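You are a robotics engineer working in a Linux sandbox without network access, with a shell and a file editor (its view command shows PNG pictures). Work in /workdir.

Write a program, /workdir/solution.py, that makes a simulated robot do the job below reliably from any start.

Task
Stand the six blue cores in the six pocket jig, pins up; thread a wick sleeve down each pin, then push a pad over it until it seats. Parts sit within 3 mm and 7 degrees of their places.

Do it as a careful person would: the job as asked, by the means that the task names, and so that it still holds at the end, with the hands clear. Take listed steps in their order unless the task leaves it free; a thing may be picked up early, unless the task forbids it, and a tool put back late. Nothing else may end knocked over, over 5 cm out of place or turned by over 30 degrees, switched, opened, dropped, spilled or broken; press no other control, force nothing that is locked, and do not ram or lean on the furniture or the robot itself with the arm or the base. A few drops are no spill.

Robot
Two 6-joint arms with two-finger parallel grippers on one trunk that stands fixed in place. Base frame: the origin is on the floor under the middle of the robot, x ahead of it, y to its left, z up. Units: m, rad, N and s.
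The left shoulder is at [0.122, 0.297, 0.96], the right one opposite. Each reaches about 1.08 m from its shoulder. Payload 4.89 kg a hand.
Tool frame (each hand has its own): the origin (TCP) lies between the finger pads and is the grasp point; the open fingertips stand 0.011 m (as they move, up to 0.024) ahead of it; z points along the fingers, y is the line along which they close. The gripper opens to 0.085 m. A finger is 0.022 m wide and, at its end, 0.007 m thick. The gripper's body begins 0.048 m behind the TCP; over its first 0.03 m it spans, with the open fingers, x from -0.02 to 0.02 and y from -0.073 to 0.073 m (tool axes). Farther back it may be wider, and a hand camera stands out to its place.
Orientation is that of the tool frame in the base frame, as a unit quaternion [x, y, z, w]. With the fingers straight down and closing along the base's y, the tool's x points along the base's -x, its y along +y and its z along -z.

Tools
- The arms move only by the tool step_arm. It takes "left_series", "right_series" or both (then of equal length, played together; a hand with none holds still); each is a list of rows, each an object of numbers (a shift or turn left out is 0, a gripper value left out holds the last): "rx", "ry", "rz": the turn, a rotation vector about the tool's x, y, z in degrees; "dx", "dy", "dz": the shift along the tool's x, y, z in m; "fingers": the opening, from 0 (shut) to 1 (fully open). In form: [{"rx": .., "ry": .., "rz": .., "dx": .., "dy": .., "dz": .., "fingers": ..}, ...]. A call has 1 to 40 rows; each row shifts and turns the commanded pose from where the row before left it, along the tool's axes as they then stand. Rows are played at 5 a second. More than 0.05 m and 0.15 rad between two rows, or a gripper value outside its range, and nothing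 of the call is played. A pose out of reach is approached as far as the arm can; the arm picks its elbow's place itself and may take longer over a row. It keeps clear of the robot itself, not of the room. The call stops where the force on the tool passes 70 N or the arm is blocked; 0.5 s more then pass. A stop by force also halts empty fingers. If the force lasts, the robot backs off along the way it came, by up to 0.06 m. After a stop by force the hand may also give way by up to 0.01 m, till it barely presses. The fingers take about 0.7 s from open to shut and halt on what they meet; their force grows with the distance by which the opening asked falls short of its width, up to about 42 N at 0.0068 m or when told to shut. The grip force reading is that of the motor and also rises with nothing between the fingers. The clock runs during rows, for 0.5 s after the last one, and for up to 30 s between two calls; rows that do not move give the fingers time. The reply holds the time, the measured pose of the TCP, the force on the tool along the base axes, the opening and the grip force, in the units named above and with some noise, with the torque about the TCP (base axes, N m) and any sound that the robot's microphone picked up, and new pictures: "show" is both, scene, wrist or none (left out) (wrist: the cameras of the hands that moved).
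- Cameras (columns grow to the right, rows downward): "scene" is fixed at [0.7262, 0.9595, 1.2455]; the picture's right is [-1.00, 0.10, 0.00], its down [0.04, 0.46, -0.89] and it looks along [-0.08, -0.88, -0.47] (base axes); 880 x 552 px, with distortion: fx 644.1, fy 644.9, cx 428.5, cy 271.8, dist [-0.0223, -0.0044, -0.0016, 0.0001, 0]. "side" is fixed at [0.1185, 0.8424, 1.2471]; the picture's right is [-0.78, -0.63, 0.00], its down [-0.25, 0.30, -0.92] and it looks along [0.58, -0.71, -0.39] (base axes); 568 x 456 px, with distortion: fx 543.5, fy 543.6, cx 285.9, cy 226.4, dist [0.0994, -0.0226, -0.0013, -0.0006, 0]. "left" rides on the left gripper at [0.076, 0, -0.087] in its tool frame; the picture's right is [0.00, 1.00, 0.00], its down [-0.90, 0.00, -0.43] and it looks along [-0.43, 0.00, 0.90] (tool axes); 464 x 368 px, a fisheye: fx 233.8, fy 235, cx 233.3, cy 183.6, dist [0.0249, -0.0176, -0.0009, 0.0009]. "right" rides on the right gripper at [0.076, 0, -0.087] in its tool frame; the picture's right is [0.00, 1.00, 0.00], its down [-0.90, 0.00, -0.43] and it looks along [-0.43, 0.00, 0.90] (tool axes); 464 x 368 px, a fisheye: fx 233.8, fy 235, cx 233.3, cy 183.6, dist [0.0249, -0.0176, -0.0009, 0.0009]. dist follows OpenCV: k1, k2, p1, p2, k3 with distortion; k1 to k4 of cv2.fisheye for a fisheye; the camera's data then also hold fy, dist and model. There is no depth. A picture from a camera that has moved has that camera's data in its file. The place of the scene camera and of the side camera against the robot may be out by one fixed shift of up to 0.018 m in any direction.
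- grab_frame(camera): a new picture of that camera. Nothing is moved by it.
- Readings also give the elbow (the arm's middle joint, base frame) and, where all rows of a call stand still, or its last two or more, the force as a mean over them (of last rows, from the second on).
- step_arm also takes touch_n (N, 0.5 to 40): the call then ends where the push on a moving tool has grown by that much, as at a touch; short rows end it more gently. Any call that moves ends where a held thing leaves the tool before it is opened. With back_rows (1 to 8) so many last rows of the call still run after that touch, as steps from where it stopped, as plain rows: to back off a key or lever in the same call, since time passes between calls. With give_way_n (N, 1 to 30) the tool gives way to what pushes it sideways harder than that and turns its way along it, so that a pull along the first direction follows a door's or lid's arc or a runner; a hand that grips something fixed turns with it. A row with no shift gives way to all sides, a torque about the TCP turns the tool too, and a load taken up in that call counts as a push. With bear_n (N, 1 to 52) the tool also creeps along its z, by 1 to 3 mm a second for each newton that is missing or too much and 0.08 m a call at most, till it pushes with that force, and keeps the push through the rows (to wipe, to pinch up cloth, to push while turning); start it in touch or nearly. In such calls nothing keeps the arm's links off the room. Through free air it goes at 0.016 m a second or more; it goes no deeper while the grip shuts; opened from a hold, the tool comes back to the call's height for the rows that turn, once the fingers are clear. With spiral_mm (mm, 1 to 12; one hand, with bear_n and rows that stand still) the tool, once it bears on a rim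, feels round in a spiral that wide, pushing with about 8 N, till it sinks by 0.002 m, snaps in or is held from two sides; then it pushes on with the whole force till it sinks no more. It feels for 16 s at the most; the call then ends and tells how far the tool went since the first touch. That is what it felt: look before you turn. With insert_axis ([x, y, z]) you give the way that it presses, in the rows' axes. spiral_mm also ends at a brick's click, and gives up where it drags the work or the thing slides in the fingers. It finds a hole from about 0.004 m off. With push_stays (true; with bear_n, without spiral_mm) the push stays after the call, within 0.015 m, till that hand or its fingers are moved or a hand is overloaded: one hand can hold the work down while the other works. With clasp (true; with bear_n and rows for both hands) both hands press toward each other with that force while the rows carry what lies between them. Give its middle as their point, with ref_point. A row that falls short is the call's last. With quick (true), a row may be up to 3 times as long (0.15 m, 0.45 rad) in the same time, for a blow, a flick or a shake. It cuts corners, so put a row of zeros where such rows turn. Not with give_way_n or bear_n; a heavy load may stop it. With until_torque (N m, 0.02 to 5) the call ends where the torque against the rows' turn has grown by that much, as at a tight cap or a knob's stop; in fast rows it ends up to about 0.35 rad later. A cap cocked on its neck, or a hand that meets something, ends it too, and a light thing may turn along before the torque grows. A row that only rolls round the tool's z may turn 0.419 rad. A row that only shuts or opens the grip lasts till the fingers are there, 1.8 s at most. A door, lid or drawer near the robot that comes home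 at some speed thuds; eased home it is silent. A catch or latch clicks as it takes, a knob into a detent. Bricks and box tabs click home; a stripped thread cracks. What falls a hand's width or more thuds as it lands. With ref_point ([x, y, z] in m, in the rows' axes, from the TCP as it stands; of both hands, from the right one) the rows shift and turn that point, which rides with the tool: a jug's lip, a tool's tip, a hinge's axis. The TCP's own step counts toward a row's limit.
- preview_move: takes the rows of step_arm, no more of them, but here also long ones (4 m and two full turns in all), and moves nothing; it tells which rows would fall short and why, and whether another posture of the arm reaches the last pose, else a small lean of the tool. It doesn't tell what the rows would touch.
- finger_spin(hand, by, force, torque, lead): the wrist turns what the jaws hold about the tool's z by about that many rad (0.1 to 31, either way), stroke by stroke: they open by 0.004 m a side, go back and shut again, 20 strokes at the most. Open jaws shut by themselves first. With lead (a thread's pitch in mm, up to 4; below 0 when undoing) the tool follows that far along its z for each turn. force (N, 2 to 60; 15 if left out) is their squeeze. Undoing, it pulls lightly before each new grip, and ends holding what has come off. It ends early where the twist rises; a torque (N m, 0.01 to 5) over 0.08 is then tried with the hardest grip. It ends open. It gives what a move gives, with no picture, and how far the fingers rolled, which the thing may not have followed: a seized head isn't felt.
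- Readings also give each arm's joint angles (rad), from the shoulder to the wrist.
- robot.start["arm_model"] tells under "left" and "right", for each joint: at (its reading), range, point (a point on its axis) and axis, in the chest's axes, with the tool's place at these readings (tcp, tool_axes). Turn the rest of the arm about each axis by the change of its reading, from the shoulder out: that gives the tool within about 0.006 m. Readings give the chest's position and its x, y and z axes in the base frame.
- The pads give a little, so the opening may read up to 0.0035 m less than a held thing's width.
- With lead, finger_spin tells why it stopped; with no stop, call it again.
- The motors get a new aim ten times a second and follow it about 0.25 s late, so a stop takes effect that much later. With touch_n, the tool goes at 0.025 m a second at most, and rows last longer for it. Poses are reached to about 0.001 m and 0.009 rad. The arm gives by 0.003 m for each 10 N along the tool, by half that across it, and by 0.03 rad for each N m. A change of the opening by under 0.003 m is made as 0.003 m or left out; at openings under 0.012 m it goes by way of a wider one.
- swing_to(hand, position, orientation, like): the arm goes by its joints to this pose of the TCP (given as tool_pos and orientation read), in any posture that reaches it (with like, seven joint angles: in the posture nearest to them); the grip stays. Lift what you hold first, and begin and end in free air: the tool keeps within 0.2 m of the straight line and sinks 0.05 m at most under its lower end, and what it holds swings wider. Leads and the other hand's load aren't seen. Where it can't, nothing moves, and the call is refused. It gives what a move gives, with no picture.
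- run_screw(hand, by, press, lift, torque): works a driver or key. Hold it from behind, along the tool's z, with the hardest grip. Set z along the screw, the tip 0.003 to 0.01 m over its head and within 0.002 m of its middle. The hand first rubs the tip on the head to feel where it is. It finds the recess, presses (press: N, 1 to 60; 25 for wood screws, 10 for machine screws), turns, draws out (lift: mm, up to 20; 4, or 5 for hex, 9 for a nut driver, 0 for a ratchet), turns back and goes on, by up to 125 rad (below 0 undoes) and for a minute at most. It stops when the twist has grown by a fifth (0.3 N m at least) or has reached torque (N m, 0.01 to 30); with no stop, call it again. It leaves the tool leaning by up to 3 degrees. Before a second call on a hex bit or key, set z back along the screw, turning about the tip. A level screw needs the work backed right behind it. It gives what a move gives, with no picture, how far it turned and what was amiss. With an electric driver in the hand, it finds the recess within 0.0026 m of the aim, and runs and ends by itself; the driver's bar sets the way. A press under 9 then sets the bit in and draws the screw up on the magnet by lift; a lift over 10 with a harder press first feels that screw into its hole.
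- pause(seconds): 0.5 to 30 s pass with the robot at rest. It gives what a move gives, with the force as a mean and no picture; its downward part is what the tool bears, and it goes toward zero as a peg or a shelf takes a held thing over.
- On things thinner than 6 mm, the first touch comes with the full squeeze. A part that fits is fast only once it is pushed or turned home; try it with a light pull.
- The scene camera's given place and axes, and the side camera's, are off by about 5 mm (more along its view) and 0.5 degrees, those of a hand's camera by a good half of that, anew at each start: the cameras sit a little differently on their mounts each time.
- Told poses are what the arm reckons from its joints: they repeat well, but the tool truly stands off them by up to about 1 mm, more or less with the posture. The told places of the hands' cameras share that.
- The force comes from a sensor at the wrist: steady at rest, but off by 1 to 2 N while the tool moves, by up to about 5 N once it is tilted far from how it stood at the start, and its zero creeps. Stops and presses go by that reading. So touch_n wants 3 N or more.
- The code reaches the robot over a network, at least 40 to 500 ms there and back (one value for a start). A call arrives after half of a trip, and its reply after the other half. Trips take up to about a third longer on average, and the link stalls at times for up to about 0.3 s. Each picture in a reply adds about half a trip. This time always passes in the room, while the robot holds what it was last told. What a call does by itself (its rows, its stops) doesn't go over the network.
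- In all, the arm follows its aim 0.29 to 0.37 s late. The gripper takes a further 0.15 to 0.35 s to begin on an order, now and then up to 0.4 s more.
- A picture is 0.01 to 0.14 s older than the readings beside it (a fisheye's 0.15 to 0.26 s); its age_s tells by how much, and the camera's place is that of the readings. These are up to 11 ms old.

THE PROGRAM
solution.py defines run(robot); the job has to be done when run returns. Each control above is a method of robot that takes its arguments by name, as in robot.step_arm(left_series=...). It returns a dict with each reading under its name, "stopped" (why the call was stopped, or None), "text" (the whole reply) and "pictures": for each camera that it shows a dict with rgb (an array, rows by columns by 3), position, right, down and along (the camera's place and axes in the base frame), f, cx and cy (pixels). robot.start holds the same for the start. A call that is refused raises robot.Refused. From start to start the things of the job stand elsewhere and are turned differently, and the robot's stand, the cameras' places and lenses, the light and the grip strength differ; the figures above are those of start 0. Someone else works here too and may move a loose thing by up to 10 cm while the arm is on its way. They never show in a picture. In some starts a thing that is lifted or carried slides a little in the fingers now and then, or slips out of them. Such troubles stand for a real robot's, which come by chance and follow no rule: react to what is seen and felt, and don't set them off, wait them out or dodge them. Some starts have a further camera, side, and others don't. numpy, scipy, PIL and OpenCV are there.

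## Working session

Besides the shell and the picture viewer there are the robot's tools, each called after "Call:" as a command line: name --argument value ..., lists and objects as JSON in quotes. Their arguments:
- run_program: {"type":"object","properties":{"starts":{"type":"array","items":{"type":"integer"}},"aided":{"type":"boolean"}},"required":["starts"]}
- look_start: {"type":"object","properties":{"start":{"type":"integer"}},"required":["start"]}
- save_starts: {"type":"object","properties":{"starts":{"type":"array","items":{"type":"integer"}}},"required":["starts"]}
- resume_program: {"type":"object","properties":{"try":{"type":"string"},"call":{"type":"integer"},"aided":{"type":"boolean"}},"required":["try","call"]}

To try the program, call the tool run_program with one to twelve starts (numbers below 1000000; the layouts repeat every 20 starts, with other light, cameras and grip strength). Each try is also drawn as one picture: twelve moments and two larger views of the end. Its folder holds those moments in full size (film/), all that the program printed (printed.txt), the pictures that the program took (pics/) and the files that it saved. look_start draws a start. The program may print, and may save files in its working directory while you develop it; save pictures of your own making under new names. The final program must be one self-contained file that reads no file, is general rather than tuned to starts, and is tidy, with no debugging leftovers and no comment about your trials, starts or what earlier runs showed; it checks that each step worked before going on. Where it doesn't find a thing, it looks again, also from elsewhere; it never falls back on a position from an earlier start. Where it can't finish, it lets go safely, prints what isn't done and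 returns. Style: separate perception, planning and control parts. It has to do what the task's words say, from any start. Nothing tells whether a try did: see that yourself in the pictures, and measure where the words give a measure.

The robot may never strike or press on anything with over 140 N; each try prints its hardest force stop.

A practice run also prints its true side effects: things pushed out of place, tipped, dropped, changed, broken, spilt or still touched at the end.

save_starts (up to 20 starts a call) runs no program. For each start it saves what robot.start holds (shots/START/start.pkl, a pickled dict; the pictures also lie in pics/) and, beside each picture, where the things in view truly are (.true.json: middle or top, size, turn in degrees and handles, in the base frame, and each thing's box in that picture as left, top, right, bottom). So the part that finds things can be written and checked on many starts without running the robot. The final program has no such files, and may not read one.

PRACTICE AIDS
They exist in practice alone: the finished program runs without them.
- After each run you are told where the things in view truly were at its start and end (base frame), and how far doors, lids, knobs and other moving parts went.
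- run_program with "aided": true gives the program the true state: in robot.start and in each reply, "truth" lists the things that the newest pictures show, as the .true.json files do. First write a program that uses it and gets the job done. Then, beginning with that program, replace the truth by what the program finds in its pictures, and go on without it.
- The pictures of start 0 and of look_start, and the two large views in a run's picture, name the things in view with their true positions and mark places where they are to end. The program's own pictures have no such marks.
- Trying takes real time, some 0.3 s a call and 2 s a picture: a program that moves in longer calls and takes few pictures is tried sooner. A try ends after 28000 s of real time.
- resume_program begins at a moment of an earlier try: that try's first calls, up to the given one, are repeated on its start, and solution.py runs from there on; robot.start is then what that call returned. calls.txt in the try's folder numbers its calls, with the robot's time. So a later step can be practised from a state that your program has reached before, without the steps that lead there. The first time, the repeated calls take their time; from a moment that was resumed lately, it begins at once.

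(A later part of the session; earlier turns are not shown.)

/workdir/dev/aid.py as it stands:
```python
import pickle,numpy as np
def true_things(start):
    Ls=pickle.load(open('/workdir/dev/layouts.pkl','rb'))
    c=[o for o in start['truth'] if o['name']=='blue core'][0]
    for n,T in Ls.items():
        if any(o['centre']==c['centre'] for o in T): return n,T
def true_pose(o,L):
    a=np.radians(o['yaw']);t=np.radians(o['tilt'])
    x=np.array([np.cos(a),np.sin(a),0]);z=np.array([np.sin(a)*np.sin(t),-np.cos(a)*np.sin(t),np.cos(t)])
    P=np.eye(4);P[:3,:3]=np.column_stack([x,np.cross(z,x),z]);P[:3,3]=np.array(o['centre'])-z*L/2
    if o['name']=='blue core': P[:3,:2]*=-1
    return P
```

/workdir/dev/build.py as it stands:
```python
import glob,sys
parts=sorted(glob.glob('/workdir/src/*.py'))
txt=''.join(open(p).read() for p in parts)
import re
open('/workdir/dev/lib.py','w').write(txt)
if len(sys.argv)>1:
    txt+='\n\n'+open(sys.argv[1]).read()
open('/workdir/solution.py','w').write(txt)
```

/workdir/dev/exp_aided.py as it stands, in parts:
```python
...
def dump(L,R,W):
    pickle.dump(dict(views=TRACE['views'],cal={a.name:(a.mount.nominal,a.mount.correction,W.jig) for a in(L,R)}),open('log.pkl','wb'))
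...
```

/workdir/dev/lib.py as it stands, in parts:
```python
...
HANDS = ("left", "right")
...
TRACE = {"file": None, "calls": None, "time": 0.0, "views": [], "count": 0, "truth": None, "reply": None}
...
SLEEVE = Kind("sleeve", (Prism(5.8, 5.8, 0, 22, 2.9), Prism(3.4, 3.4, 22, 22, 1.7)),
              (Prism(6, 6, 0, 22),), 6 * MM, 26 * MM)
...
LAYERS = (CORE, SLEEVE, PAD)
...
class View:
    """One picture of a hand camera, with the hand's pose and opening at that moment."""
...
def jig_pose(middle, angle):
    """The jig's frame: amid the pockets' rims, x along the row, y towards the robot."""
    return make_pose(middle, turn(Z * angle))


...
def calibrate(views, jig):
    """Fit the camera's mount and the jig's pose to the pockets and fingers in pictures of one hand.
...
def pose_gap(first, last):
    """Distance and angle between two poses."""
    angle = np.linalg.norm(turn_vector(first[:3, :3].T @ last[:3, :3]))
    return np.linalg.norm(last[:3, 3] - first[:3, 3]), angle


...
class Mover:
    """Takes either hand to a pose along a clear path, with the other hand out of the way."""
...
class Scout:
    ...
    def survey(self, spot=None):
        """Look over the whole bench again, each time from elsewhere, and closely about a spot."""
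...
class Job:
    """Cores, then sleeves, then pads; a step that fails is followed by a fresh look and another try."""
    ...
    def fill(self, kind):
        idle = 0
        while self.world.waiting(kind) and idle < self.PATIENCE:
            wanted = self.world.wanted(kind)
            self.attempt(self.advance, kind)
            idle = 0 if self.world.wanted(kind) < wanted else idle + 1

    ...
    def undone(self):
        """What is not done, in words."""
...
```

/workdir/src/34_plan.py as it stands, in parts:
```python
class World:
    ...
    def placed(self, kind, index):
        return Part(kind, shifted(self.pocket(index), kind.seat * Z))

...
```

```bash
cd /workdir; cat src/62_handler.py; cat src/01_trace.py; cat runs/026_start522/printed.txt; tail -80 runs/026_start522/calls.txt | cut -c1-150 | head -5
```

```text
class Handler:
    """Takes parts, carries them and puts them down or in place, and checks each of these steps."""

    NUDGES = np.array([(0, 0, 0), (0, 0, 0), (0, 1.5, 0), (0, -1.5, 0), (1.5, 0, 0), (-1.5, 0, 0)]) * MM
    ENTERED = {CORE: -2 * MM, SLEEVE: 52 * MM, PAD: 56.5 * MM}      # a foot below this height has found its way in
    THREADED = 54 * MM
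    PAST_FLANGE = 40 * MM      # an opening at which the fingers rise clear of a standing core
    FELT = 0.35        # N of grip force

    def __init__(self, world, planner, mover, scout):
        self.world, self.planner, self.mover, self.scout = world, planner, mover, scout

    def transfer(self, transfer):
        """Carry out a transfer. If that fails with the part in the hand, the part is laid down again."""
        grasp, arm = transfer.grasp, self.mover.arms[transfer.grasp.hand]
        kind = grasp.part.kind
        trace("transfer", kind.name, grasp.hand, transfer.pocket, apply(inverse(self.world.bench), grasp.part.middle) * 1000, "tool z", grasp.pose[:3, 2], "x", grasp.pose[:3, 0], grasp.width * 1000, grasp.opening * 1000, np.degrees(grasp.skew))
        try:
            self.take(arm, transfer)
            if transfer.pocket is None:
                self.lay(arm, transfer.goal, grasp.opening)
            else:
                self.seat(arm, transfer)
        except Trouble:
            if arm.load:
                self.planner.failed.append(grasp.pose)
                self.put_back(arm, transfer)
            raise
        if transfer.pocket is not None:
            self.settle(kind, transfer.pocket)

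    def take(self, arm, transfer):
        """Make sure that the part is still there, grip it and lift it."""
        grasp, part = transfer.grasp, transfer.grasp.part
        trace_tag("hover", part.kind.name)
        view = self.mover.go(arm.name, shifted(grasp.pose, HOVER * Z), grasp.opening, look=True)
        if not self.scout.confirm(part, view):
            self.planner.failed.append(grasp.pose)
            raise Trouble(f"a {part.kind.name} seems to have moved")
        left = arm.lower(grasp.pose, 6, 3 * MM)
        trace("  down", (arm.pose - grasp.pose)[:3, 3] * 1000)
        if left > 3 * MM or not self.close_on(arm, grasp, 3.5 * MM if transfer.pocket is None else 2 * MM):
            self.planner.failed.append(grasp.pose)
            part.inspected = False
            arm.grip(grasp.opening)
            arm.shift((HOVER - left) * Z)
            raise Trouble(f"the fingers did not get a good hold of a {part.kind.name}")
        self.world.loose.remove(part)
        off_aim = (grasp.pose - arm.pose)[:3, 3] @ arm.pose[:3, :3]
        arm.load = Part(part.kind, shifted(transfer.held, off_aim * (X + Z)))
        trace_tag("lifted", part.kind.name)
        over = shifted(arm.pose, HOVER * Z)
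        if arm.play(straight(arm.pose, over, 0.012)):
            self.check_hold(arm)
            arm.follow(straight(arm.pose, over, 0.012))
        if part.kind is PAD:
            self.check_hold(arm)

    def close_on(self, arm, grasp, squeeze):
        """Shut the fingers on a part. A pad is squeezed by no more than that, so that its bore stays round."""
        if grasp.part.kind is not PAD:
            return abs(arm.grip(0.0) - grasp.width + 0.4 * MM) < 1.4 * MM
        asked = aim = grasp.width - squeeze
        highest = 3 * MM if any(grasp.skew) else 1.2 * MM
        for _ in range(3):
            miss = arm.grip(asked) - aim
            trace("  pad width", asked * 1000, arm.opening * 1000)
            if -1.7 * MM < miss < highest:
                return True
            asked -= 0.7 * miss
            arm.grip(grasp.opening)
        return False

    def check_hold(self, arm, view=None):
        """Measure how the part sits in the fingers and return whether it showed well; raises if it is gone."""
        load = arm.load
        if arm.opening > PIN_WIDTH / 3:
            pose, support = measure_held(view or arm.look(), load)
            trace("  held", TRACE["held"], (pose - load.pose)[:3, 3] * 1000, arm.opening * 1000, truth_off(load.kind, arm.pose @ pose))
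            if support > FAINT_FIT:
                load.pose = pose
            if support > CLEAR_FIT or load.kind is not PAD or self.feels_pad(arm):
                return support > FAINT_FIT
        arm.load = None
        raise Surprise(f"a {load.kind.name} has slipped out of the {arm.name} hand", arm.pose[:3, 3])

    def feels_pad(self, arm):
        """Whether a pad bears on the fingers, at least once they have closed a little more."""
        if arm.reading("gripper_force") < self.FELT:
            arm.grip(PAD.width - 6 * MM)
            trace("  squeeze", arm.opening * 1000, arm.reading("gripper_force"))
        return arm.reading("gripper_force") > self.FELT

    def carry(self, arm, pose):
        """Bring the held part to a pose and return a picture from there, in which its hold has been checked."""
        for _ in range(4):
            try:
                view = self.mover.go(arm.name, pose @ inverse(arm.load.pose), look=True)
            except Slip:
                self.check_hold(arm)
            else:
                self.check_hold(arm, view)
                return view
        raise Trouble(f"the {arm.load.kind.name} does not stay still in the fingers")

    def lay(self, arm, goal, opening):
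        """Set the held part down on the bench."""
        trace_tag("lay", arm.load.kind.name)
        self.carry(arm, shifted(goal, HOVER * Z))
        left = arm.lower(goal @ inverse(arm.load.pose), 4, 3 * MM)
        trace("  laid", left * 1000)
        if left > 8 * MM:
            self.planner.blocked.append(Part(arm.load.kind, goal).middle)
            raise Surprise(f"the {arm.load.kind.name} met something on its way down", self.planner.blocked[-1])
        self.let_go(arm, opening)

    def let_go(self, arm, opening):
        part = Part(arm.load.kind, arm.pose @ arm.load.pose)
        self.world.loose.append(part)
        arm.grip(max(opening, self.PAST_FLANGE) if part.kind is CORE and part.upright else opening)
        arm.load = None
        arm.shift(HOVER * Z)

    def put_back(self, arm, transfer):
        """Lay the held part where it came from, or else on a free spot, or else on what is under it."""
        grasp = transfer.grasp
        origin = grasp.part.pose @ grasp.tool @ transfer.held
        spots = self.planner.free_spots(grasp.part.middle, self.world.obstacles())[:2]
        floor = np.array([*grasp.part.middle[:2], self.world.floor_under(grasp.part.middle)])
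        for goal in [origin] + [shifted(origin, spot - floor) for spot in spots]:
            try:
                return self.lay(arm, goal, grasp.opening)
            except Trouble:
                if not arm.load:
                    raise
        arm.lower(shifted(arm.pose, (self.world.bench - arm.pose)[2, 3] * Z), 4)
        self.let_go(arm, grasp.opening)

    def seat(self, arm, transfer):
        """Put the held part in its pocket or over its pin, and draw the hand back.

        A part that slips out right over its place may well have fallen into it, so that counts as letting go.
        """
        kind, index = arm.load.kind, transfer.pocket
        try:
            self.guide_in(arm, transfer)
        except Surprise:
            if arm.load or pose_gap(arm.pose @ transfer.held, transfer.goal)[0] > 0.06:
                raise
        arm.grip(RELEASE_OPENING[kind])
        arm.load = None
        self.world.stacks[index].append(self.world.placed(kind, index))
        arm.shift(-RETREAT * arm.pose[:3, 2])

    def guide_in(self, arm, transfer):
        """Line the held part up by sight and lower it; where it meets an edge, lift it and try a little aside."""
        kind, index = arm.load.kind, transfer.pocket
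        pocket = self.world.pocket(index)
        entry = shifted(transfer.goal, (ENTRY_HEIGHT[kind] - (transfer.goal - pocket)[2, 3]) * Z)
        for nudge in self.NUDGES:
            trace_tag("entry", kind.name, index)
            view = self.carry(arm, entry)
            shift = self.scout.pocket_shift(view.behind(arm.load), index) + pocket[:3, :3] @ nudge
            if self.insert(arm, shifted(transfer.goal, shift), pocket[2, 3] + shift[2]):
                return
        raise Trouble(f"a {kind.name} did not go into pocket {index + 1}")

    def insert(self, arm, goal, rim):
        """Lower the held part towards its goal; returns whether it has found its way in."""
        load = arm.load
        if load.kind is PAD:
            trace_tag("threaded")
            arm.lower(shifted(goal, (rim + self.THREADED - goal[2, 3]) * Z) @ inverse(load.pose), 3, 3 * MM)
            if not self.check_hold(arm) or (arm.pose @ load.pose)[2, 3] - rim > self.ENTERED[PAD]:
                return False
        arm.lower(goal @ inverse(load.pose), 8 if load.kind is CORE else 3, 3 * MM)
        trace("  insert", (arm.pose @ load.pose - goal)[:3, 3] * 1000, arm.reading("ft_force"), arm.opening * 1000)
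        return (arm.pose @ load.pose)[2, 3] - rim < self.ENTERED[load.kind]

    def settle(self, kind, index, pressed=False):
        """Make sure that the top part of a pocket sits in its place; square it and push it home as needed."""
        stack, seat, squared = self.world.stacks[index], self.world.placed(kind, index), pressed
        for _ in range(5):
            if kind is PAD:
                stack[-1] = Part(kind, shifted(seat.pose, PAD.length * Z))
            part = self.scout.find_seated(kind, index)
            if part is None:
                stack.pop()
                raise Surprise(f"the {kind.name} is missing from pocket {index + 1}", seat.middle)
            height = (part.pose - seat.pose)[2, 3]
            stack[-1] = Part(kind, shifted(seat.pose, height * Z))
            yaw = self.scout.pad_yaw(index, part) if kind is PAD else 0.0
            if yaw is None or abs(yaw) > np.radians(6.5 if squared else 3) or (kind is PAD and height > 6 * MM):
                self.square(index, height, yaw)
                pressed, squared = False, True
            elif (height < 1.8 * MM and (pressed or kind is not PAD)) or self.press(kind, index):
                stack[-1] = replace(seat, inspected=True)
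                return
        raise Trouble(f"the {kind.name} in pocket {index + 1} does not sit right")

    def square(self, index, height, yaw):
        """Take a pad on its pin lightly by its flats, turn it square and bring it down to its seat."""
        opening = 36 * MM if yaw is None or height > 6 * MM else 26 * MM
        yaw_sets = [(side + np.degrees(yaw or 0.0), side) for side in (90, -90)]
        tips = PAD.seat + height + PAD.length - 12 * MM
        way = self.planner.over_pocket(index, tips, opening, yaw_sets, self.mover.hands)
        if way is None:
            raise Trouble(f"no hand reaches the pad in pocket {index + 1}")
        hand, (turned, square) = way
        arm, lean = self.mover.arms[hand], np.arccos(-square[2, 2])
        self.mover.go(hand, shifted(turned, HOVER * Z), opening)
        left = arm.lower(turned, 4)
        if left < 6 * MM:
            arm.grip(16.5 * MM * np.cos(lean) + 12 * MM * np.sin(lean))
            trace("  square", left * 1000, np.degrees(lean), arm.opening * 1000)
            arm.play(straight(arm.pose, square, 0.01, 0.08))
            if height > 6 * MM:
                arm.lower(shifted(square, (3 * MM - height) * Z), 4, 2 * MM)
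            arm.grip(26 * MM)
        arm.follow(straight(arm.pose, shifted(arm.pose, ((turned - arm.pose)[2, 3] + HOVER) * Z), 0.015))

    def press(self, kind, index):
        """Push a core or pad home with a fingertip on either side of the pin; returns whether it reached its seat."""
        opening, top = 8 * MM, kind.seat + (PAD.length if kind is PAD else FLANGE.high[2])
        way = self.planner.over_pocket(index, top, opening, [(0,), (180,)], self.mover.hands)
        if way is None:
            raise Trouble(f"no hand reaches pocket {index + 1}")
        hand, (home,) = way
        arm, pin_top = self.mover.arms[hand], CORE.seat + CORE.length
        home = shifted(home, FINGER_WIDTH / 2.6 * abs(home[2, 0]) * Z)
        over = shifted(home, (pin_top - top + 15 * MM) * Z)
        self.mover.go(hand, over, opening)
        arm.lower(shifted(home, 5 * MM * Z), 5)
        arm.lower(shifted(home, -18 * MM * Z), 16 if kind is PAD else 8, MM)
        left = (arm.pose - home)[2, 3]
        trace("  press", left * 1000, arm.reading("ft_force"), arm.opening * 1000)
        arm.follow(straight(arm.pose, over, 0.012))
        return abs(left) < 2.5 * MM

np.set_printoptions(suppress=True, precision=2, linewidth=200)
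TRACE = {"file": None, "calls": None, "time": 0.0, "views": [], "count": 0, "truth": None, "reply": None}
TRUE_NAMES = {"core": "blue core", "sleeve": "long wick sleeve", "pad": "bored pad"}


def trace(*items):
    items = [round(float(i), 2) if isinstance(i, (float, np.floating)) else i for i in items]
    print("%.1f #%d" % (TRACE["time"], TRACE["count"]), *items, file=TRACE["file"], flush=True)


def trace_tag(*items):
    TRACE["tag"] = " ".join(map(str, items))


def trace_stock(world):
    for part in world.loose:
        trace("stock", part.kind.name, apply(inverse(world.bench), part.middle) * 1000)


def trace_view(arm):
    r = arm.link.readings
    TRACE["views"].append((TRACE["time"], arm.name, TRACE.get("tag"), r["pictures"][arm.name], arm.opening, r.get("truth")))


def truth_off(kind, pose):
    """True middle less the believed one (mm), the true yaw and tilt."""
    middle = apply(pose, Z * kind.length / 2)
    things = [o for o in TRACE["truth"] or [] if o["name"] == TRUE_NAMES[kind.name]]
    if not things:
        return "T:none"
    o = min(things, key=lambda o: np.linalg.norm(np.array(o["centre"]) - middle))
    yaw, tilt = np.degrees(np.arctan2(pose[1, 0], pose[0, 0])), np.degrees(np.arccos(np.clip(pose[2, 2], -1, 1)))
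    return "T:%s yaw %.0f/%.0f tilt %.0f/%.0f" % (((np.array(o["centre"]) - middle) * 1000).round(1), o["yaw"], yaw, o["tilt"], tilt)


def trace_call(arguments, reply):
    TRACE["time"] = reply["time"]
    TRACE["count"] += 1
    if reply.get("pictures"):
        TRACE["truth"] = reply.get("truth")
    extra = [l for l in reply["text"].split("\n") if not any(l.startswith(k + ":") for k in reply) and not l.startswith(("left joints", "right joints", "stopped in row"))]
    if TRACE["calls"] is None:
        TRACE["calls"] = open("moves.txt", "w")
    for hand in HANDS:
        rows = arguments.get(hand + "_series")
        if rows:
            options = {k: v for k, v in arguments.items() if "series" not in k}
            print(TRACE["count"], reply["time"], hand, len(rows), [round(r["fingers"] * 85, 1) for r in rows if "fingers" in r], options, np.array(reply[hand + "_tool_pos"]) * 1000, reply[hand + "_ft_force"], reply[hand + "_width"], reply[hand + "_gripper_force"], (reply["stopped"] or "")[:70], extra, file=TRACE["calls"], flush=True)
    if extra:
        trace("  reply:", extra)
Setback: the sleeve is missing from pocket 5.
Setback: no sleeve is within reach.
Setback: no sleeve is within reach.
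Setback: no sleeve is within reach.
Setback: no sleeve is within reach.
Setback: no sleeve is within reach.
Setback: no sleeve is within reach.
Setback: no sleeve is within reach.
Setback: no sleeve is within reach.
Setback: no sleeve is within reach.
Setback: no sleeve is within reach.
Setback: no sleeve is within reach.
Setback: no sleeve is within reach.
Setback: no sleeve is within reach.
Setback: no sleeve is within reach.
Setback: no sleeve is within reach.
Setback: no sleeve is within reach.
Setback: no sleeve is within reach.
Setback: no sleeve is within reach.
Setback: no sleeve is within reach.
Setback: no sleeve is within reach.
Not done: pocket 1 has no sleeve, no pad.
532 1968.8 s step_arm
533 1971.6 s step_arm
534 1974.1 s step_arm
535 1980.0 s step_arm
536 1986.3 s step_arm
```

```bash
cd /workdir; sed -n 1,111p src/32_world.py | sed -n 1,5p >/dev/null; grep -n "class World" -A 100 src/34_plan.py | sed -n 10,100p; cat dev/t_plan.py | head -40; cat dev/exp_x.py | head -60
```

```text
12-    def bench(self):
13-        """The jig's frame, down on the bench."""
14-        return shifted(self.jig, -POCKET_HEIGHT * Z)
15-
16-    def pocket(self, index):
17-        return self.jig @ make_pose(pocket_offsets()[index] * X)
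18-
19-    def placed(self, kind, index):
20-        return Part(kind, shifted(self.pocket(index), kind.seat * Z))
21-
22-    def parts(self, kind):
23-        """The loose parts of one kind, the nearest to the jig first, so that none is carried over the others."""
24-        parts = (part for part in self.loose if part.kind is kind)
25-        return sorted(parts, key=lambda part: np.linalg.norm(part.middle - self.jig[:3, 3]))
26-
27-    def wanted(self, kind):
28-        """How many parts of this kind are not in place yet."""
29-        return sum(len(stack) <= LAYERS.index(kind) for stack in self.stacks)
30-
31-    def waiting(self, kind):
32-        """The pockets in which a part of this kind comes next."""
33-        return [index for index, stack in enumerate(self.stacks) if len(stack) == LAYERS.index(kind)]
34-
35-    def furniture(self):
36-        return [(self.bench, (xs[0], ys[0], -0.1), (xs[1], ys[1], top)) for xs, ys, top in FURNITURE.values()]
37-
38-    def seated(self):
39-        return [box for stack in self.stacks for part in stack for box in part.boxes]
40-
41-    def fixtures(self):
42-        xs, ys = BENCH_TOP
43-        boxes = [(self.bench, (xs[0], ys[0], -0.1), (xs[1], ys[1], 0)), *self.furniture()]
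44-        for part in [Part(POCKET, self.pocket(index)) for index in range(POCKETS)] + list(self.holders.values()):
45-            boxes += part.boxes
46-        return boxes
47-
48-    def obstacles(self, without=(), filled=False):
49-        """All that the arms keep off but for some parts; 'filled' foresees a jig with everything in it."""
50-        stacks = [[self.placed(kind, index) for kind in LAYERS] for index in range(POCKETS)] if filled else self.stacks
51-        parts = [part for part in itertools.chain(self.loose, *stacks) if part not in without]
52-        return Obstacles([(np.eye(4), *TRUNK), *self.fixtures(), *(box for part in parts for box in part.boxes)])
53-
54-    def transit_obstacles(self):
55-        """What the arms keep off on their ways: all that is known, and the layer in which unseen parts may lie."""
56-        if self.jig is None:
57-            return Obstacles([(np.eye(4), *TRUNK), (np.eye(4), *UNSEEN_BENCH)])
58-        xs, ys = BENCH_TOP
59-        boxes = [(self.bench, (xs[0], ys[0], -0.1), (xs[1], ys[1], LOOSE_LAYER)), *self.fixtures(), *self.seated()]
60-        return Obstacles([(np.eye(4), *TRUNK), *boxes, *(box for part in self.loose for box in part.boxes)])
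61-
62-    def floor_under(self, point):
63-        """Height of what a thing lying there rests on."""
64-        tops = [self.bench[2, 3]]
65-        for frame, low, high in self.fixtures():
66-            local = apply(inverse(frame), point)[:2]
67-            if (local > low[:2]).all() and (local < high[:2]).all():
68-                tops.append(frame[2, 3] + high[2])
69-        return max(tops)
70-
71-
72-HOVER, RETREAT = 40 * MM, 45 * MM
73-RELEASE_OPENING = {CORE: 35 * MM, SLEEVE: 16 * MM, PAD: 35 * MM}
74-ENTRY_HEIGHT = {CORE: 14 * MM, SLEEVE: 74 * MM, PAD: 72 * MM}      # of a part's foot over the rim, before it goes down
75-SKEWS = np.radians(sorted(itertools.product((0, 10, -10), [0], (0, 10, -10, 20, -20)), key=np.linalg.norm))
76-
77-
78-@dataclass
79-class Grasp:
80-    """A way to take a loose part: with which hand, where the tool stands in the part's frame, how wide it opens.
81-
82-    In a tight place the tool may come askew, by a turn about its own axes; the closing jaws then square the part.
83-    """
84-    hand: str
85-    part: Part
86-    tool: np.ndarray
87-    width: float
88-    opening: float
89-    skew: tuple = (0.0, 0.0, 0.0)
90-
91-    @property
92-    def pose(self):
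93-        pivot = apply(inverse(self.tool), self.part.kind.length / 2 * Z)
94-        return self.part.pose @ self.tool @ make_pose(pivot, turn(self.skew)) @ make_pose(-pivot)
95-
96-
97-@dataclass
98-class Transfer:
99-    """A grasp, the part's pose in the hand, and where it is let go: in a pocket, or on the bench if that is None."""
100-    grasp: Grasp
101-    held: np.ndarray
102-    goal: np.ndarray
import sys,time;sys.path.insert(0,'/workdir/dev')
from data import *
from aid import *
Ls=pickle.load(open('/workdir/dev/layouts.pkl','rb'))
K={'blue core':CORE,'long wick sleeve':SLEEVE,'bored pad':PAD}
def world_of(n):
    J={h:c[2] for h,c in pickle.load(open(survey_dir(n)+'/log.pkl','rb'))['cal'].items()};j=np.round(J['left'][:3,3]/0.01)*0.01;j[2]=0.786
    W=World();W.jig=jig_pose(j,np.pi/2)
    W.loose=[Part(K[o['name']],true_pose(o,K[o['name']].length)) for o in Ls[n] if o['name'] in K]
    C=sorted([p for p in W.loose if p.kind is CORE],key=lambda p:p.pose[0,2])
    mid=np.mean([p.middle for p in C],0);a=np.arctan2(*(np.mean([p.middle for p in C[:3]],0)-mid)[1::-1])
    W.holders['tray']=Part(TRAY,make_pose([*mid[:2],0.76],turn(Z*a)))
    S=[p for p in W.loose if p.kind is SLEEVE];mid=np.mean([p.middle for p in S],0)
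    W.holders['rack']=Part(RACK,make_pose([*mid[:2],0.76],S[0].pose[:3,:3]))
    return W
def seen_world(n):
    J,L=pickle.load(open('/workdir/dev/cal_cache/world%d.pkl'%n,'rb'));W=World();W.jig=J;KK={k.name:k for k in(*LAYERS,RACK,TRAY)}
    for k,p in L:
        if KK[k] in LAYERS: W.loose.append(Part(KK[k],p@HALF_TURN if k=='core' else p))
        else: W.holders[KK[k]]=Part(KK[k],p)
    return W
if __name__=='__main__':
  for n in map(int,sys.argv[1:]) if len(sys.argv)>1 else range(20):
    W=seen_world(n);st=pickle.load(open('shots/%d/start.pkl'%n,'rb'));kin={h:Kinematics(st,h) for h in HANDS}
    P=Planner(W,kin);line=[];t0=time.time()
    pads=[p for p in W.loose if p.kind is PAD]
    for p in pads:
        if not P.seating(p,range(6),W.obstacles(pads,True)):
            T=P.shifting(p,range(6));line.append('early%s:%s'%((apply(inverse(W.bench),p.middle)*1000).round()[:2],T and (T.grasp.hand[0],round(T.grasp.width*1000),np.degrees(T.grasp.skew),(T.grasp.pose[:3,2]).round(2),round((T.grasp.opening-T.grasp.width)*500,1),(apply(inverse(W.bench),Part(PAD,T.goal).middle)*1000).round()[:2])))
            if T: p.pose=T.goal
    for kind in LAYERS:
      line.append('|')
      while W.waiting(kind):
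        C=sorted([p for p in W.loose if p.kind is kind],key=lambda p:-p.middle[1])
        T=P.next_transfer(kind)
        if T is None: line.append('STUCK%s'%[(apply(inverse(W.bench),p.middle)*1000).round() for p in C]);break
        g=T.grasp;p=g.part;lean=np.degrees(np.arccos(abs(g.tool[2,2])))
        tool=T.goal@inverse(T.held);above=shifted(tool,Z*(0.04 if T.pocket is None else ENTRY_HEIGHT[kind]-(T.goal[2,3]-W.jig[2,3])))
        W.loose.remove(p);path=plan_path(Body(kin[g.hand],g.width,Part(kind,T.held),0.3),shifted(g.pose,Z*HOVER),above,W.transit_obstacles());W.loose.append(p)
        line.append('%s%s:%d%s%s%s'%(g.hand[0],('U%s%d'%((apply(inverse(W.bench),T.goal[:3,3])*100).round()[:2].astype(int),np.degrees(np.arctan2(tool[1,2],tool[0,2]))) if T.goal[2,2]>0.7 else 'S') if T.pocket is None else '%d%s'%(T.pocket,'WRONG'*int(kind is CORE and T.goal[1,0]<0)),round(lean),'h' if tool[2,0]>0.05 else '','!'*(int(g.opening-g.width<0.008)+int(g.opening-g.width<0.006)),'' if path else 'NOPATH'))
import pickle,time,sys
sys.path.insert(0,'/workdir/dev')
import aid
def mk_world(n):
    import t_plan
    W0=t_plan.world_of(n);W=World(W0.jig);W.holders=W0.holders
    K={k.name:k for k in(CORE,SLEEVE,PAD)}
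    W.loose=[Part(K[p.kind.name],p.pose) for p in W0.loose]
    return W
def near(link,name,p):
    T=[o for o in link.readings['truth'] if o['name']==name]
    if not T: return None
    o=min(T,key=lambda o:np.linalg.norm(np.array(o['centre'])-p))
    return {k:o[k] for k in('centre','yaw','tilt','foot_top_z')} if np.linalg.norm(np.array(o['centre'])-p)<0.06 else None
def resume(robot,n):
    TRACE['file']=open('trace.txt','w')
    st=pickle.load(open('/workdir/shots/%d/start.pkl'%n,'rb'))
    link=Link(robot);now=link.readings;link.readings=dict(st);arms={h:Arm(link,h) for h in HANDS};link.readings.update(now)
    return link,arms['left'],arms['right']
def go(arm,goal,O,load=None,opening=None,**k):
    path=plan_path(Body(arm.kinematics,max(arm.opening,opening or 0),load),arm.pose,goal,O)
    if path is None: raise Trouble('no path')
    arm.play(path,opening=opening,**k)
def snap(arm,tag):
    TRACE['tag']=tag;return arm.look()
def dump(L,R,W):
    pickle.dump(dict(views=TRACE['views'],cal={a.name:(a.mount.nominal,a.mount.correction,W.jig) for a in(L,R)}),open('log.pkl','wb'))
S='long wick sleeve';P='bored pad';C='blue core'
def run(robot):
    link,L,R=resume(robot,4)
    W=mk_world(4);cores=[p for p in W.loose if p.kind is CORE]
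    for i,p in zip((5,4,3),[cores[0],cores[3],cores[1]]):
        W.loose.remove(p);W.stacks[i]=[Part(CORE,W.pocket(i)@make_pose(-Z*0.020))]
    pads=[p for p in W.loose if p.kind is PAD];W.loose.remove(pads[2]);p=pads[3];O=W.obstacles([p])
    try:
        trace(link.readings['text'])
        for pose,g,deg,high in lying_grips(p):
            if Body(L.kinematics,0.044).clearance(pose@g,O)>0.001: break
        trace(pose@g,L.kinematics.solve(pose@g),L.kinematics.limits.T,L.kinematics.skeleton(L.kinematics.solve(pose@g)))
        trace(R.pose[:3,3])
        R.play(straight(R.pose,shifted(R.pose,[-0.05,-0.2,0.05]),0.04))
        L.grip(0.044)
        for w in (0.031,0.030,0.029,0.028,0.026,0.023):
            L.play(straight(L.pose,pose@g,0.01),touch_n=6);trace((L.pose-pose@g)[:3,3]*1000)
            L.grip(w);trace(w*1000,L.opening*1000,L.reading('gripper_force'))
            L.play(straight(L.pose,shifted(L.pose,Z*0.03),0.02));snap(L,'lifted');trace(near(link,P,p.middle),L.opening*1000,L.reading('gripper_force'))
            L.play(straight(L.pose,shifted(pose@g,Z*0.001),0.02));L.grip(0.044)
    finally: dump(L,R,W)
```

```bash
cd /workdir; sed -n 225,300p runs/026_start522/calls.txt | cut -c1-100 | tr '\n' ';'; ls runs/026_start522; ls runs/026_start522/pics | head -30; ls shots | tr '\n' ' '; cat src/10_cam.py | sed -n 1,110p; cat src/12_jig.py
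```

```text
225 827.2 s step_arm;226 830.9 s step_arm;227 834.6 s step_arm;228 840.6 s step_arm;229 845.0 s step_arm;230 846.5 s step_arm;231 848.2 s step_arm;232 850.5 s step_arm;233 853.5 s step_arm;234 856.0 s step_arm;235 860.6 s step_arm;236 862.1 s step_arm;237 863.8 s step_arm;238 867.4 s step_arm;239 871.7 s step_arm;240 876.0 s step_arm;241 877.7 s step_arm;242 879.4 s step_arm;243 881.7 s step_arm;244 886.3 s step_arm;245 888.2 s step_arm;246 889.8 s step_arm;247 893.3 s step_arm;248 899.8 s step_arm;249 906.1 s step_arm;250 911.2 s step_arm;251 914.4 s step_arm;252 920.7 s step_arm;253 923.4 s step_arm;254 926.2 s step_arm;255 928.5 s step_arm;256 933.2 s step_arm;257 937.9 s step_arm;258 940.6 s step_arm;259 943.1 s step_arm;260 950.9 s step_arm;261 957.2 s step_arm;262 962.4 s step_arm;263 965.5 s step_arm;264 969.7 s step_arm;265 972.4 s step_arm;266 975.1 s step_arm;267 977.4 s step_arm;268 981.8 s step_arm;269 986.7 s step_arm;270 989.5 s step_arm;271 992.0 s step_arm;272 1000.1 s step_arm;273 1006.4 s step_arm;274 1011.6 s step_arm;275 1014.7 s step_arm;276 1019.5 s step_arm;277 1022.2 s step_arm;278 1025.0 s step_arm;279 1027.5 s step_arm;280 1032.1 s step_arm;281 1037.0 s step_arm;282 1039.7 s step_arm;283 1042.2 s step_arm;284 1052.0 s step_arm;285 1058.3 s step_arm;286 1063.4 s step_arm;287 1066.5 s step_arm;288 1072.8 s step_arm;289 1075.5 s step_arm;290 1078.2 s step_arm;291 1080.5 s step_arm;292 1085.0 s step_arm;293 1089.8 s step_arm;294 1092.6 s step_arm;295 1095.4 s step_arm;296 1103.1 s step_arm;297 1109.4 s step_arm;298 1114.6 s step_arm;299 1117.7 s step_arm;300 1121.5 s step_arm;calls.txt
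film
film.png
pics
printed.txt
solution.py
000_left.json
000_left.png
000_right.json
000_right.png
000_scene.json
000_scene.png
000_side.json
000_side.png
002_left.json
002_left.png
004_left.json
004_left.png
006_left.json
006_left.png
007_left.json
007_left.png
009_left.json
009_left.png
010_left.json
010_left.png
012_left.json
012_left.png
013_left.json
013_left.png
015_left.json
015_left.png
018_right.json
018_right.png
020_right.json
020_right.png
0 1 10 11 12 13 14 15 16 17 18 19 2 3 4 5 522 6 7 8 9 
# ======================================================================================
# Perception
# ======================================================================================

FAINT_EDGE = 12.0      # grey levels a pixel at which an edge counts half
EDGE_SCATTER = 1.5     # pixels, allowing for errors that neighbouring edge points share


class View:
    """One picture of a hand camera, with the hand's pose and opening at that moment."""

    def __init__(self, picture, mount, opening):
        axes = np.array([picture["right"], picture["down"], picture["along"]]).T
        self.told = make_pose(picture["position"], Rotation.from_matrix(axes).as_matrix())
        self.mount, self.opening = mount, opening
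        self.tool = self.told @ inverse(mount.nominal)
        self.rgb = np.asarray(picture["rgb"], np.float32)
        self.focal = np.array([picture["f"], picture["fy"]])
        self.middle = np.array([picture["cx"], picture["cy"]])
        self.distortion = np.array(picture["dist"])
        self._clear, self._tensors = None, {}

    @property
    def pose(self):
        return self.told @ self.mount.correction

    @property
    def eye(self):
        return self.pose[:3, 3]

    def project(self, points, pose=None):
        pose = self.pose if pose is None else pose
        local = (np.asarray(points, float) - pose[:3, 3]) @ pose[:3, :3]
        radius = np.hypot(local[..., 0], local[..., 1]) + 1e-12
        angle = np.minimum(np.arctan2(radius, local[..., 2]), 1.5)
        scale = angle * np.polyval([*self.distortion[::-1], 1.0], angle ** 2) / radius
        return local[..., :2] * scale[..., None] * self.focal + self.middle

    def at(self, pixels, image=None):
        """Interpolated values of the picture, or of a map of the same size."""
        image = self.rgb if image is None else image
        pixels = np.asarray(pixels, np.float32)
        sheet = pixels.reshape(-1, pixels.shape[-2] if pixels.ndim > 1 else 1, 2)
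        values = cv2.remap(image, sheet[..., 0], sheet[..., 1], cv2.INTER_LINEAR)
        return values.reshape(pixels.shape[:-1] + image.shape[2:])

    def sample(self, points, image=None):
        return self.at(self.project(points), image)

    def contrast(self, pixels, normals, blur):
        """Change of colour along the normals, less half of that across them."""
        if blur not in self._tensors:
            smooth = cv2.GaussianBlur(self.rgb, (0, 0), blur)
            down, across = np.gradient(smooth, axis=(0, 1))
            self._tensors[blur] = np.dstack([(a * b).sum(axis=-1) for a, b in
                                             ((across, across), (across, down), (down, down))])
        xx, xy, yy = np.moveaxis(self.at(pixels, self._tensors[blur]), -1, 0)
        along = xx * normals[..., 0] ** 2 + 2 * xy * normals[..., 0] * normals[..., 1] + yy * normals[..., 1] ** 2
        return np.maximum(np.sqrt(np.abs(along)) - 0.5 * np.sqrt(np.abs(xx + yy - along)), 0)

    @property
    def clear(self):
        """1 where the picture shows the room, 0 on the lens's rim and on the hand itself."""
        if self._clear is None:
            rows, columns = np.indices(self.rgb.shape[:2])
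            radius = np.hypot(*((np.dstack([columns, rows]) - self.middle) / self.focal).T).T
            clear = (radius < 0.97).astype(np.uint8)
            clear[:2], clear[-2:], clear[:, :2], clear[:, -2:] = 0, 0, 0, 0
            hand = np.zeros_like(clear)
            for low, high in hand_boxes(self.opening)[:-HOUSING_BOXES]:
                outline = self.project(apply(self.tool, box_points(low, high, 0.02)))
                cv2.fillConvexPoly(hand, cv2.convexHull(np.rint(outline).astype(np.int32)), 1)
            grown = 3 if self.mount.calibrated else 21
            clear[cv2.dilate(hand, np.ones((grown, grown), np.uint8)) > 0] = 0
            self._clear = clear.astype(np.float32)
        return self._clear

    def shows(self, points):
        return self.sample(points, self.clear) > 0.99

    def behind(self, load):
        """The same view, less what a part in the hand hides."""
        view = copy.copy(self)
        view._clear = self.clear.copy()
        for solid in load.kind.bulk:
            rim = self.project(apply(self.tool @ load.pose, solid.vertices))
            cv2.fillConvexPoly(view._clear, cv2.convexHull(np.rint(rim).astype(np.int32)), 0)
        view._clear = cv2.erode(view._clear, np.ones((3, 3), np.uint8))
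        return view

    def with_hand(self):
        """The same view, with the hand itself counted as visible."""
        view = copy.copy(self)
        view._clear = np.ones_like(self.clear)
        return view


@dataclass
class Mount:
    """Where a camera sits on its hand: as told, and the correction found by calibration."""
    nominal: np.ndarray
    correction: np.ndarray = field(default_factory=lambda: np.eye(4))
    calibrated: bool = False


def grid(origin, across, down, half_across, half_down, step):
    """Points of a plane patch, as rows along 'down' and columns along 'across'."""
    a, b = (step * np.arange(-round(h / step), round(h / step) + 1) for h in (half_across, half_down))
    return origin + a[None, :, None] * across + b[:, None, None] * down

def orange_map(rgb):
    red, green, blue = np.moveaxis(rgb, -1, 0)
    hue = (green - blue) / np.maximum(red - blue, 1)
    return red * ((red - blue > 0.17 * red + 8) & (hue > 0.2) & (hue < 0.74))


def pocket_offsets():
    return (np.arange(POCKETS) - (POCKETS - 1) / 2) * POCKET_PITCH


def jig_pose(middle, angle):
    """The jig's frame: amid the pockets' rims, x along the row, y towards the robot."""
    return make_pose(middle, turn(Z * angle))


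def find_jig(view):
    """Rough pose of the jig from one picture, by matching its row of orange rims."""
    step = 1.5 * MM
    low, high = np.array(WORKSPACE)
    middle = np.array([*(low + high) / 2, BENCH_GUESS + POCKET_HEIGHT])
    points = grid(middle, X, Y, *(high - low) / 2, step)
    image = view.sample(points, orange_map(view.rgb) * view.clear)
    patch = grid(0, X, Y, 0.19, 0.19, step)
    best = (0.0, None)
    for angle in np.radians(np.arange(0, 180, 2.5)):
        local = patch @ turn(Z * angle)
        along = np.abs(local[..., 0] % POCKET_PITCH - POCKET_PITCH / 2)
        within = lambda size: (along < size[0] / 2) & (np.abs(local[..., 1]) < size[1] / 2)
        row = np.abs(local[..., 0]) < POCKETS * POCKET_PITCH / 2
        template = (row * (within(POCKET_BLOCK) - 2.0 * within(POCKET_HOLE))).astype(np.float32)
        score = cv2.filter2D(image, -1, template, borderType=cv2.BORDER_CONSTANT)
        score /= np.maximum(template, 0).sum()
        if score.max() > best[0]:
            best = (score.max(), jig_pose(points.reshape(-1, 3)[score.argmax()], angle))
    return best[1] if best[0] > 60 else None


def measure_pockets(view, jig, search):
    """Pixels of the middles of those pockets' rims that the view shows well, by pocket number."""
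    row = [Prism(*(solid.high - solid.low)[:2] / MM, 0, 0, x=offset / MM)
           for offset in pocket_offsets() for solid in POCKET.looks]
    jig, _ = best_shift(row, [view], jig, square(search, MM))
    pixels = {}
    for index, offset in enumerate(pocket_offsets()):
        pocket = jig @ make_pose(offset * X)
        corners = apply(pocket, 1.1 * POCKET.looks[0].corners)
        if unit(view.eye - pocket[:3, 3])[2] > 0.5 and view.shows(corners).all():
            pocket, _ = best_shift(POCKET.looks, [view], pocket, square(search / 4, MM / 2))
            pocket, support = refine(POCKET.looks, [view], pocket, motions(0, (5 * MM * X, 5 * MM * Y)))
            if support > 0.3:
                pixels[index] = view.project(pocket[:3, 3])
    return pixels


def measure_fingers(view):
    """Middles of the open fingers' grey strips, as pairs of base-frame point and pixel."""
    pairs, view = [], view.with_hand()
    for side in (-1, 1):
        middle = (FINGER_STRIP_AT + view.opening / 2 * Y) * [1, side, 1]
        strip = view.tool @ make_pose(middle, np.column_stack([Y, Z, X]))
        found, _ = best_shift([FINGER_STRIP], [view], strip, square(4 * MM, MM / 2) @ strip[:3, :3].T)
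        found, support = refine([FINGER_STRIP], [view], found, motions(0, 5 * MM * strip[:3, :2].T))
        if support > 0.4:
            pairs.append((strip[:3, 3], view.project(found[:3, 3])))
    return pairs


def calibrate(views, jig):
    """Fit the camera's mount and the jig's pose to the pockets and fingers in pictures of one hand.

    Each picture of the jig may be off by a small shift of its own, as the arm is. Sets the mount's
    correction and returns the jig's pose, or None if too little of it shows.
    """
    mount = views[0].mount
    spread = np.array([3 * MM, 3 * MM, 8 * MM, 0.004, 0.004, 0.004] + [0.35 * MM] * (3 * len(views)))
    state = np.array([*jig[:3, 3], np.arctan2(jig[1, 0], jig[0, 0]), *np.zeros(len(spread))])

    def errors(x):
        correction = make_pose(x[4:7], turn(x[7:10]))
        middles = apply(jig_pose(x[:3], x[3]), np.outer(pocket_offsets(), X))
        misses = [view.project(point, view.told @ correction) - pixel
                  for view, rims, strips, shift in zip(views, pockets, fingers, x[10:].reshape(-1, 3))
                  for point, pixel in [(middles[index] + shift, pixel) for index, pixel in rims.items()] + strips]
        return np.concatenate([np.ravel(misses) / 0.2, x[4:] / spread, [(x[2] - jig[2, 3]) / 0.02]])

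    for search, rough in ((16 * MM, True), (4 * MM, False)):
        pockets = [measure_pockets(view, jig_pose(state[:3], state[3]), search) for view in views]
        fingers = [[] if rough else measure_fingers(view) for view in views]
        if sum(map(len, pockets)) < 6:
            return None
        state = least_squares(errors, state, loss="soft_l1", f_scale=1.5, x_scale=0.001).x
        mount.correction = make_pose(state[4:7], turn(state[7:10]))
    mount.calibrated = True
    trace("calibrate", sum(map(len, pockets)) + 100 * sum(map(len, fingers)), state[4:7] * 1000, np.degrees(state[7:10]), state[:3] * 1000, np.degrees(state[3]), "shift", np.abs(state[10:]).max() * 1000)
    return jig_pose(state[:3], state[3])
```

```bash
cd /workdir; cat runs/026_start522/pics/004_left.json; echo; cat > dev/exp_resume.py <<'EOF'
def run(robot):
    import pickle, json, traceback
    from PIL import Image
    TRACE['file'] = open('trace.txt', 'w')
    D = '/workdir/runs/026_start522/pics/'
    st = pickle.load(open('/workdir/shots/522/start.pkl', 'rb'))
    now = dict(robot.start)
    class Fake:
        Refused = robot.Refused
        start = st
        step_arm = staticmethod(lambda **k: robot.step_arm(**k))
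    job = Job(Fake())
    link = job.mover.arms['left'].link
    link.readings.update(now)
    def load(n, hand):
        pic = json.load(open(D + '%03d_%s.json' % (n, hand)))
        pic['rgb'] = np.array(Image.open(D + '%03d_%s.png' % (n, hand)).convert('RGB'))
        return View(pic, job.mover.arms[hand].mount, 0.085)
    jig, jigs = jig_pose([0.74, 0.06, 0.786], np.pi / 2), []
    for hand, numbers in (('left', (4, 6, 7, 9)), ('right', (18, 20, 21, 23))):
        jigs.append(calibrate([load(n, hand) for n in numbers], jig))
    mean = np.mean(jigs, axis=0)
    W = job.world
    W.jig = jig_pose(mean[:3, 3], np.arctan2(mean[1, 0], mean[0, 0]))
    for i in range(6):
        W.stacks[i] = [replace(W.placed(k, i), inspected=True) for k in LAYERS[:2 if i else 1]]
    job.mover.active = min(HANDS, key=lambda h: -pose_gap(job.mover.arms[h].pose, Mover.PARKED[h])[0])
    try:
        job.scout.survey(np.array([0.702, 0.043, 0.763]))
        job.fill(SLEEVE)
        print(list(job.undone()))
    except Exception:
        print(traceback.format_exc()[-900:])
    pickle.dump(dict(views=TRACE['views'], cal={h: (a.mount.nominal, a.mount.correction, job.world.jig) for h, a in job.mover.arms.items()}), open('log.pkl', 'wb'))
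EOF
cd dev; python3 build.py exp_resume.py; cd ..; time python3 dev/t_plan.py 0 3 7 | cut -c1-400
```

```text
{"position": [0.718, -0.0019, 0.9538], "right": [-0.9376, 0.3476, 0.0041], "down": [0.3149, 0.844, 0.4342], "along": [0.1474, 0.4084, -0.9008], "f": 233.8, "cx": 233.3, "cy": 183.6, "fy": 235.0, "dist": [0.0249, -0.0176, -0.0009, 0.0009], "model": "fisheye", "age_s": 0.186}
0 0.84 early[-196.   13.]:('r', 32, array([0., 0., 0.]), array([ 0., -0., -1.]), np.float64(5.0), array([-290.,   70.])) | lU[11  7]-149:45 l0:45 lU[11  7]-149:45h! l1:45 lU[11  7]-149:45 l2:45 lU[11  7]-149:45h l3:45 lU[11  7]-149:45! l4:35 lU[11  7]-119:45h! l5:35 | l5:0 l4:0 l0:0 l3:0 l1:0 l2:0 | r4:45h r3:45h r2:45h r1:45h r0:45h rS:90 l5:45  9s
3 0.79 early[ 26. -91.]:('l', 30, array([0., 0., 0.]), array([-0.04, -0.  , -1.  ]), np.float64(5.0), array([-110.,   90.])) early[-400.  -24.]:('r', 30, array([0., 0., 0.]), array([ 0.44,  0.25, -0.87]), np.float64(5.0), array([-390.,   50.])) early[-469.   -0.]:('r', 30, array([0., 0., 0.]), array([ 0.11, -0.01, -0.99]), np.float64(5.0), array([-450.,  130.])) | lU[15  9]-149:45! l0:45 lU[15  9]
7 0.84 | lU[13  7]-119:45 l0:45 lU[13  7]-149:45! l1:45 lU[13  7]-119:45 l2:45 lU[13  7]-119:45h l3:45 lU[13  7]-149:45! l4:35 lU[13  7]-149:45h! l5:35 | l5:0 l4:0 r0:0 l1:0 l2:0 r3:10 | r5:45 r4:50h l0:45h r3:45h r2:45h r1:40!!  8s
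real	0m27.437s
user	0m27.009s
sys	0m0.128s
```

Call:
resume_program --try "026_start522" --call 270 --aided true

```text
start 522: the program ran to its end; ended at 1133 s after 36 calls; force stops 0; side effects: none; picture: runs/028_start522/film.png
truly, at the start (base frame, m): blue core middle [0.612, 0.421, 0.773], turned 100.0 degrees; blue core middle [0.617, 0.365, 0.773], turned 96.0 degrees; blue core middle [0.623, 0.309, 0.773], turned 89.0 degrees; blue core middle [0.706, 0.43, 0.773], turned -86.0 degrees; blue core middle [0.712, 0.374, 0.773], turned -91.0 degrees; blue core middle [0.717, 0.318, 0.773], turned -82.0 degrees; long wick sleeve middle [0.676, -0.12, 0.776], turned -85.0 degrees; bored pad middle [0.672, -0.381, 0.769], turned -167.0 degrees; bored pad middle [0.623, 0.188, 0.769], turned 167.0 degrees; bored pad middle [0.591, 0.131, 0.769], turned 52.0 degrees; bored pad middle [0.679, 0.192, 0.769], turned -48.0 degrees; bored pad middle [0.865, 0.072, 0.769], turned 136.0 degrees; bored pad middle [0.572, -0.229, 0.769], turned 51.0 degrees; wick holder middle [0.668, -0.035, 0.766], turned -85.0 degrees; sample stand middle [0.745, -0.204, 0.806], turned -90.0 degrees; shallow core tray middle [0.664, 0.369, 0.767], turned -85.0 degrees
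truly, at the end (base frame, m): blue core middle [0.74, 0.132, 0.806], turned -90.0 degrees; long wick sleeve middle [0.741, 0.18, 0.823], turned -81.0 degrees; blue core middle [0.74, 0.036, 0.806], turned -90.0 degrees; long wick sleeve middle [0.74, -0.06, 0.823], turned -33.0 degrees; blue core middle [0.74, -0.061, 0.806], turned -90.0 degrees; long wick sleeve middle [0.74, 0.132, 0.823], turned -82.0 degrees; blue core middle [0.74, 0.083, 0.806], turned -90.0 degrees; long wick sleeve middle [0.74, 0.084, 0.823], turned -83.0 degrees; blue core middle [0.74, -0.013, 0.806], turned -90.0 degrees; long wick sleeve middle [0.74, 0.036, 0.823], turned -76.0 degrees; blue core middle [0.74, 0.18, 0.806], turned -90.0 degrees; long wick sleeve middle [0.74, -0.013, 0.823], turned -108.0 degrees; bored pad middle [0.672, -0.381, 0.769], turned -167.0 degrees; bored pad middle [0.623, 0.188, 0.769], turned 167.0 degrees; bored pad middle [0.591, 0.131, 0.769], turned 52.0 degrees; bored pad middle [0.679, 0.192, 0.769], turned -48.0 degrees
truly, parts that move: top second parts cabinet drawer slides from 0 (shut) to 125 (open) mm: 0 at the start, 0 to 0 on the way, 0 at the end; middle right parts cabinet drawer slides from 0 (shut) to 125 (open) mm: 0 at the start, 0 to 0 on the way, 0 at the end; top third parts cabinet drawer slides from 0 (shut) to 125 (open) mm: 0 at the start, 0 to 0 on the way, 0 at the end; top left parts cabinet drawer slides from 0 (shut) to 125 (open) mm: 0 at the start, 0 to 0 on the way, 0 at the end; middle left parts cabinet drawer slides from 0 (shut) to 125 (open) mm: 0 at the start, 0 to 0 on the way, 0 at the end; belt start key slides from 0 (shut) to 5 (open) mm: -0 at the start, -0 to -0 on the way, -0 at the end; belt stop key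 slides from 0 (shut) to 5 (open) mm: -0 at the start, -0 to -0 on the way, -0 at the end; counter zero key slides from 0 (shut) to 5 (open) mm: -0 at the start, -0 to -0 on the way, -0 at the end
['pocket 1 has no pad', 'pocket 2 has no pad', 'pocket 3 has no pad', 'pocket 4 has no pad', 'pocket 5 has no pad', 'pocket 6 has no pad']
```

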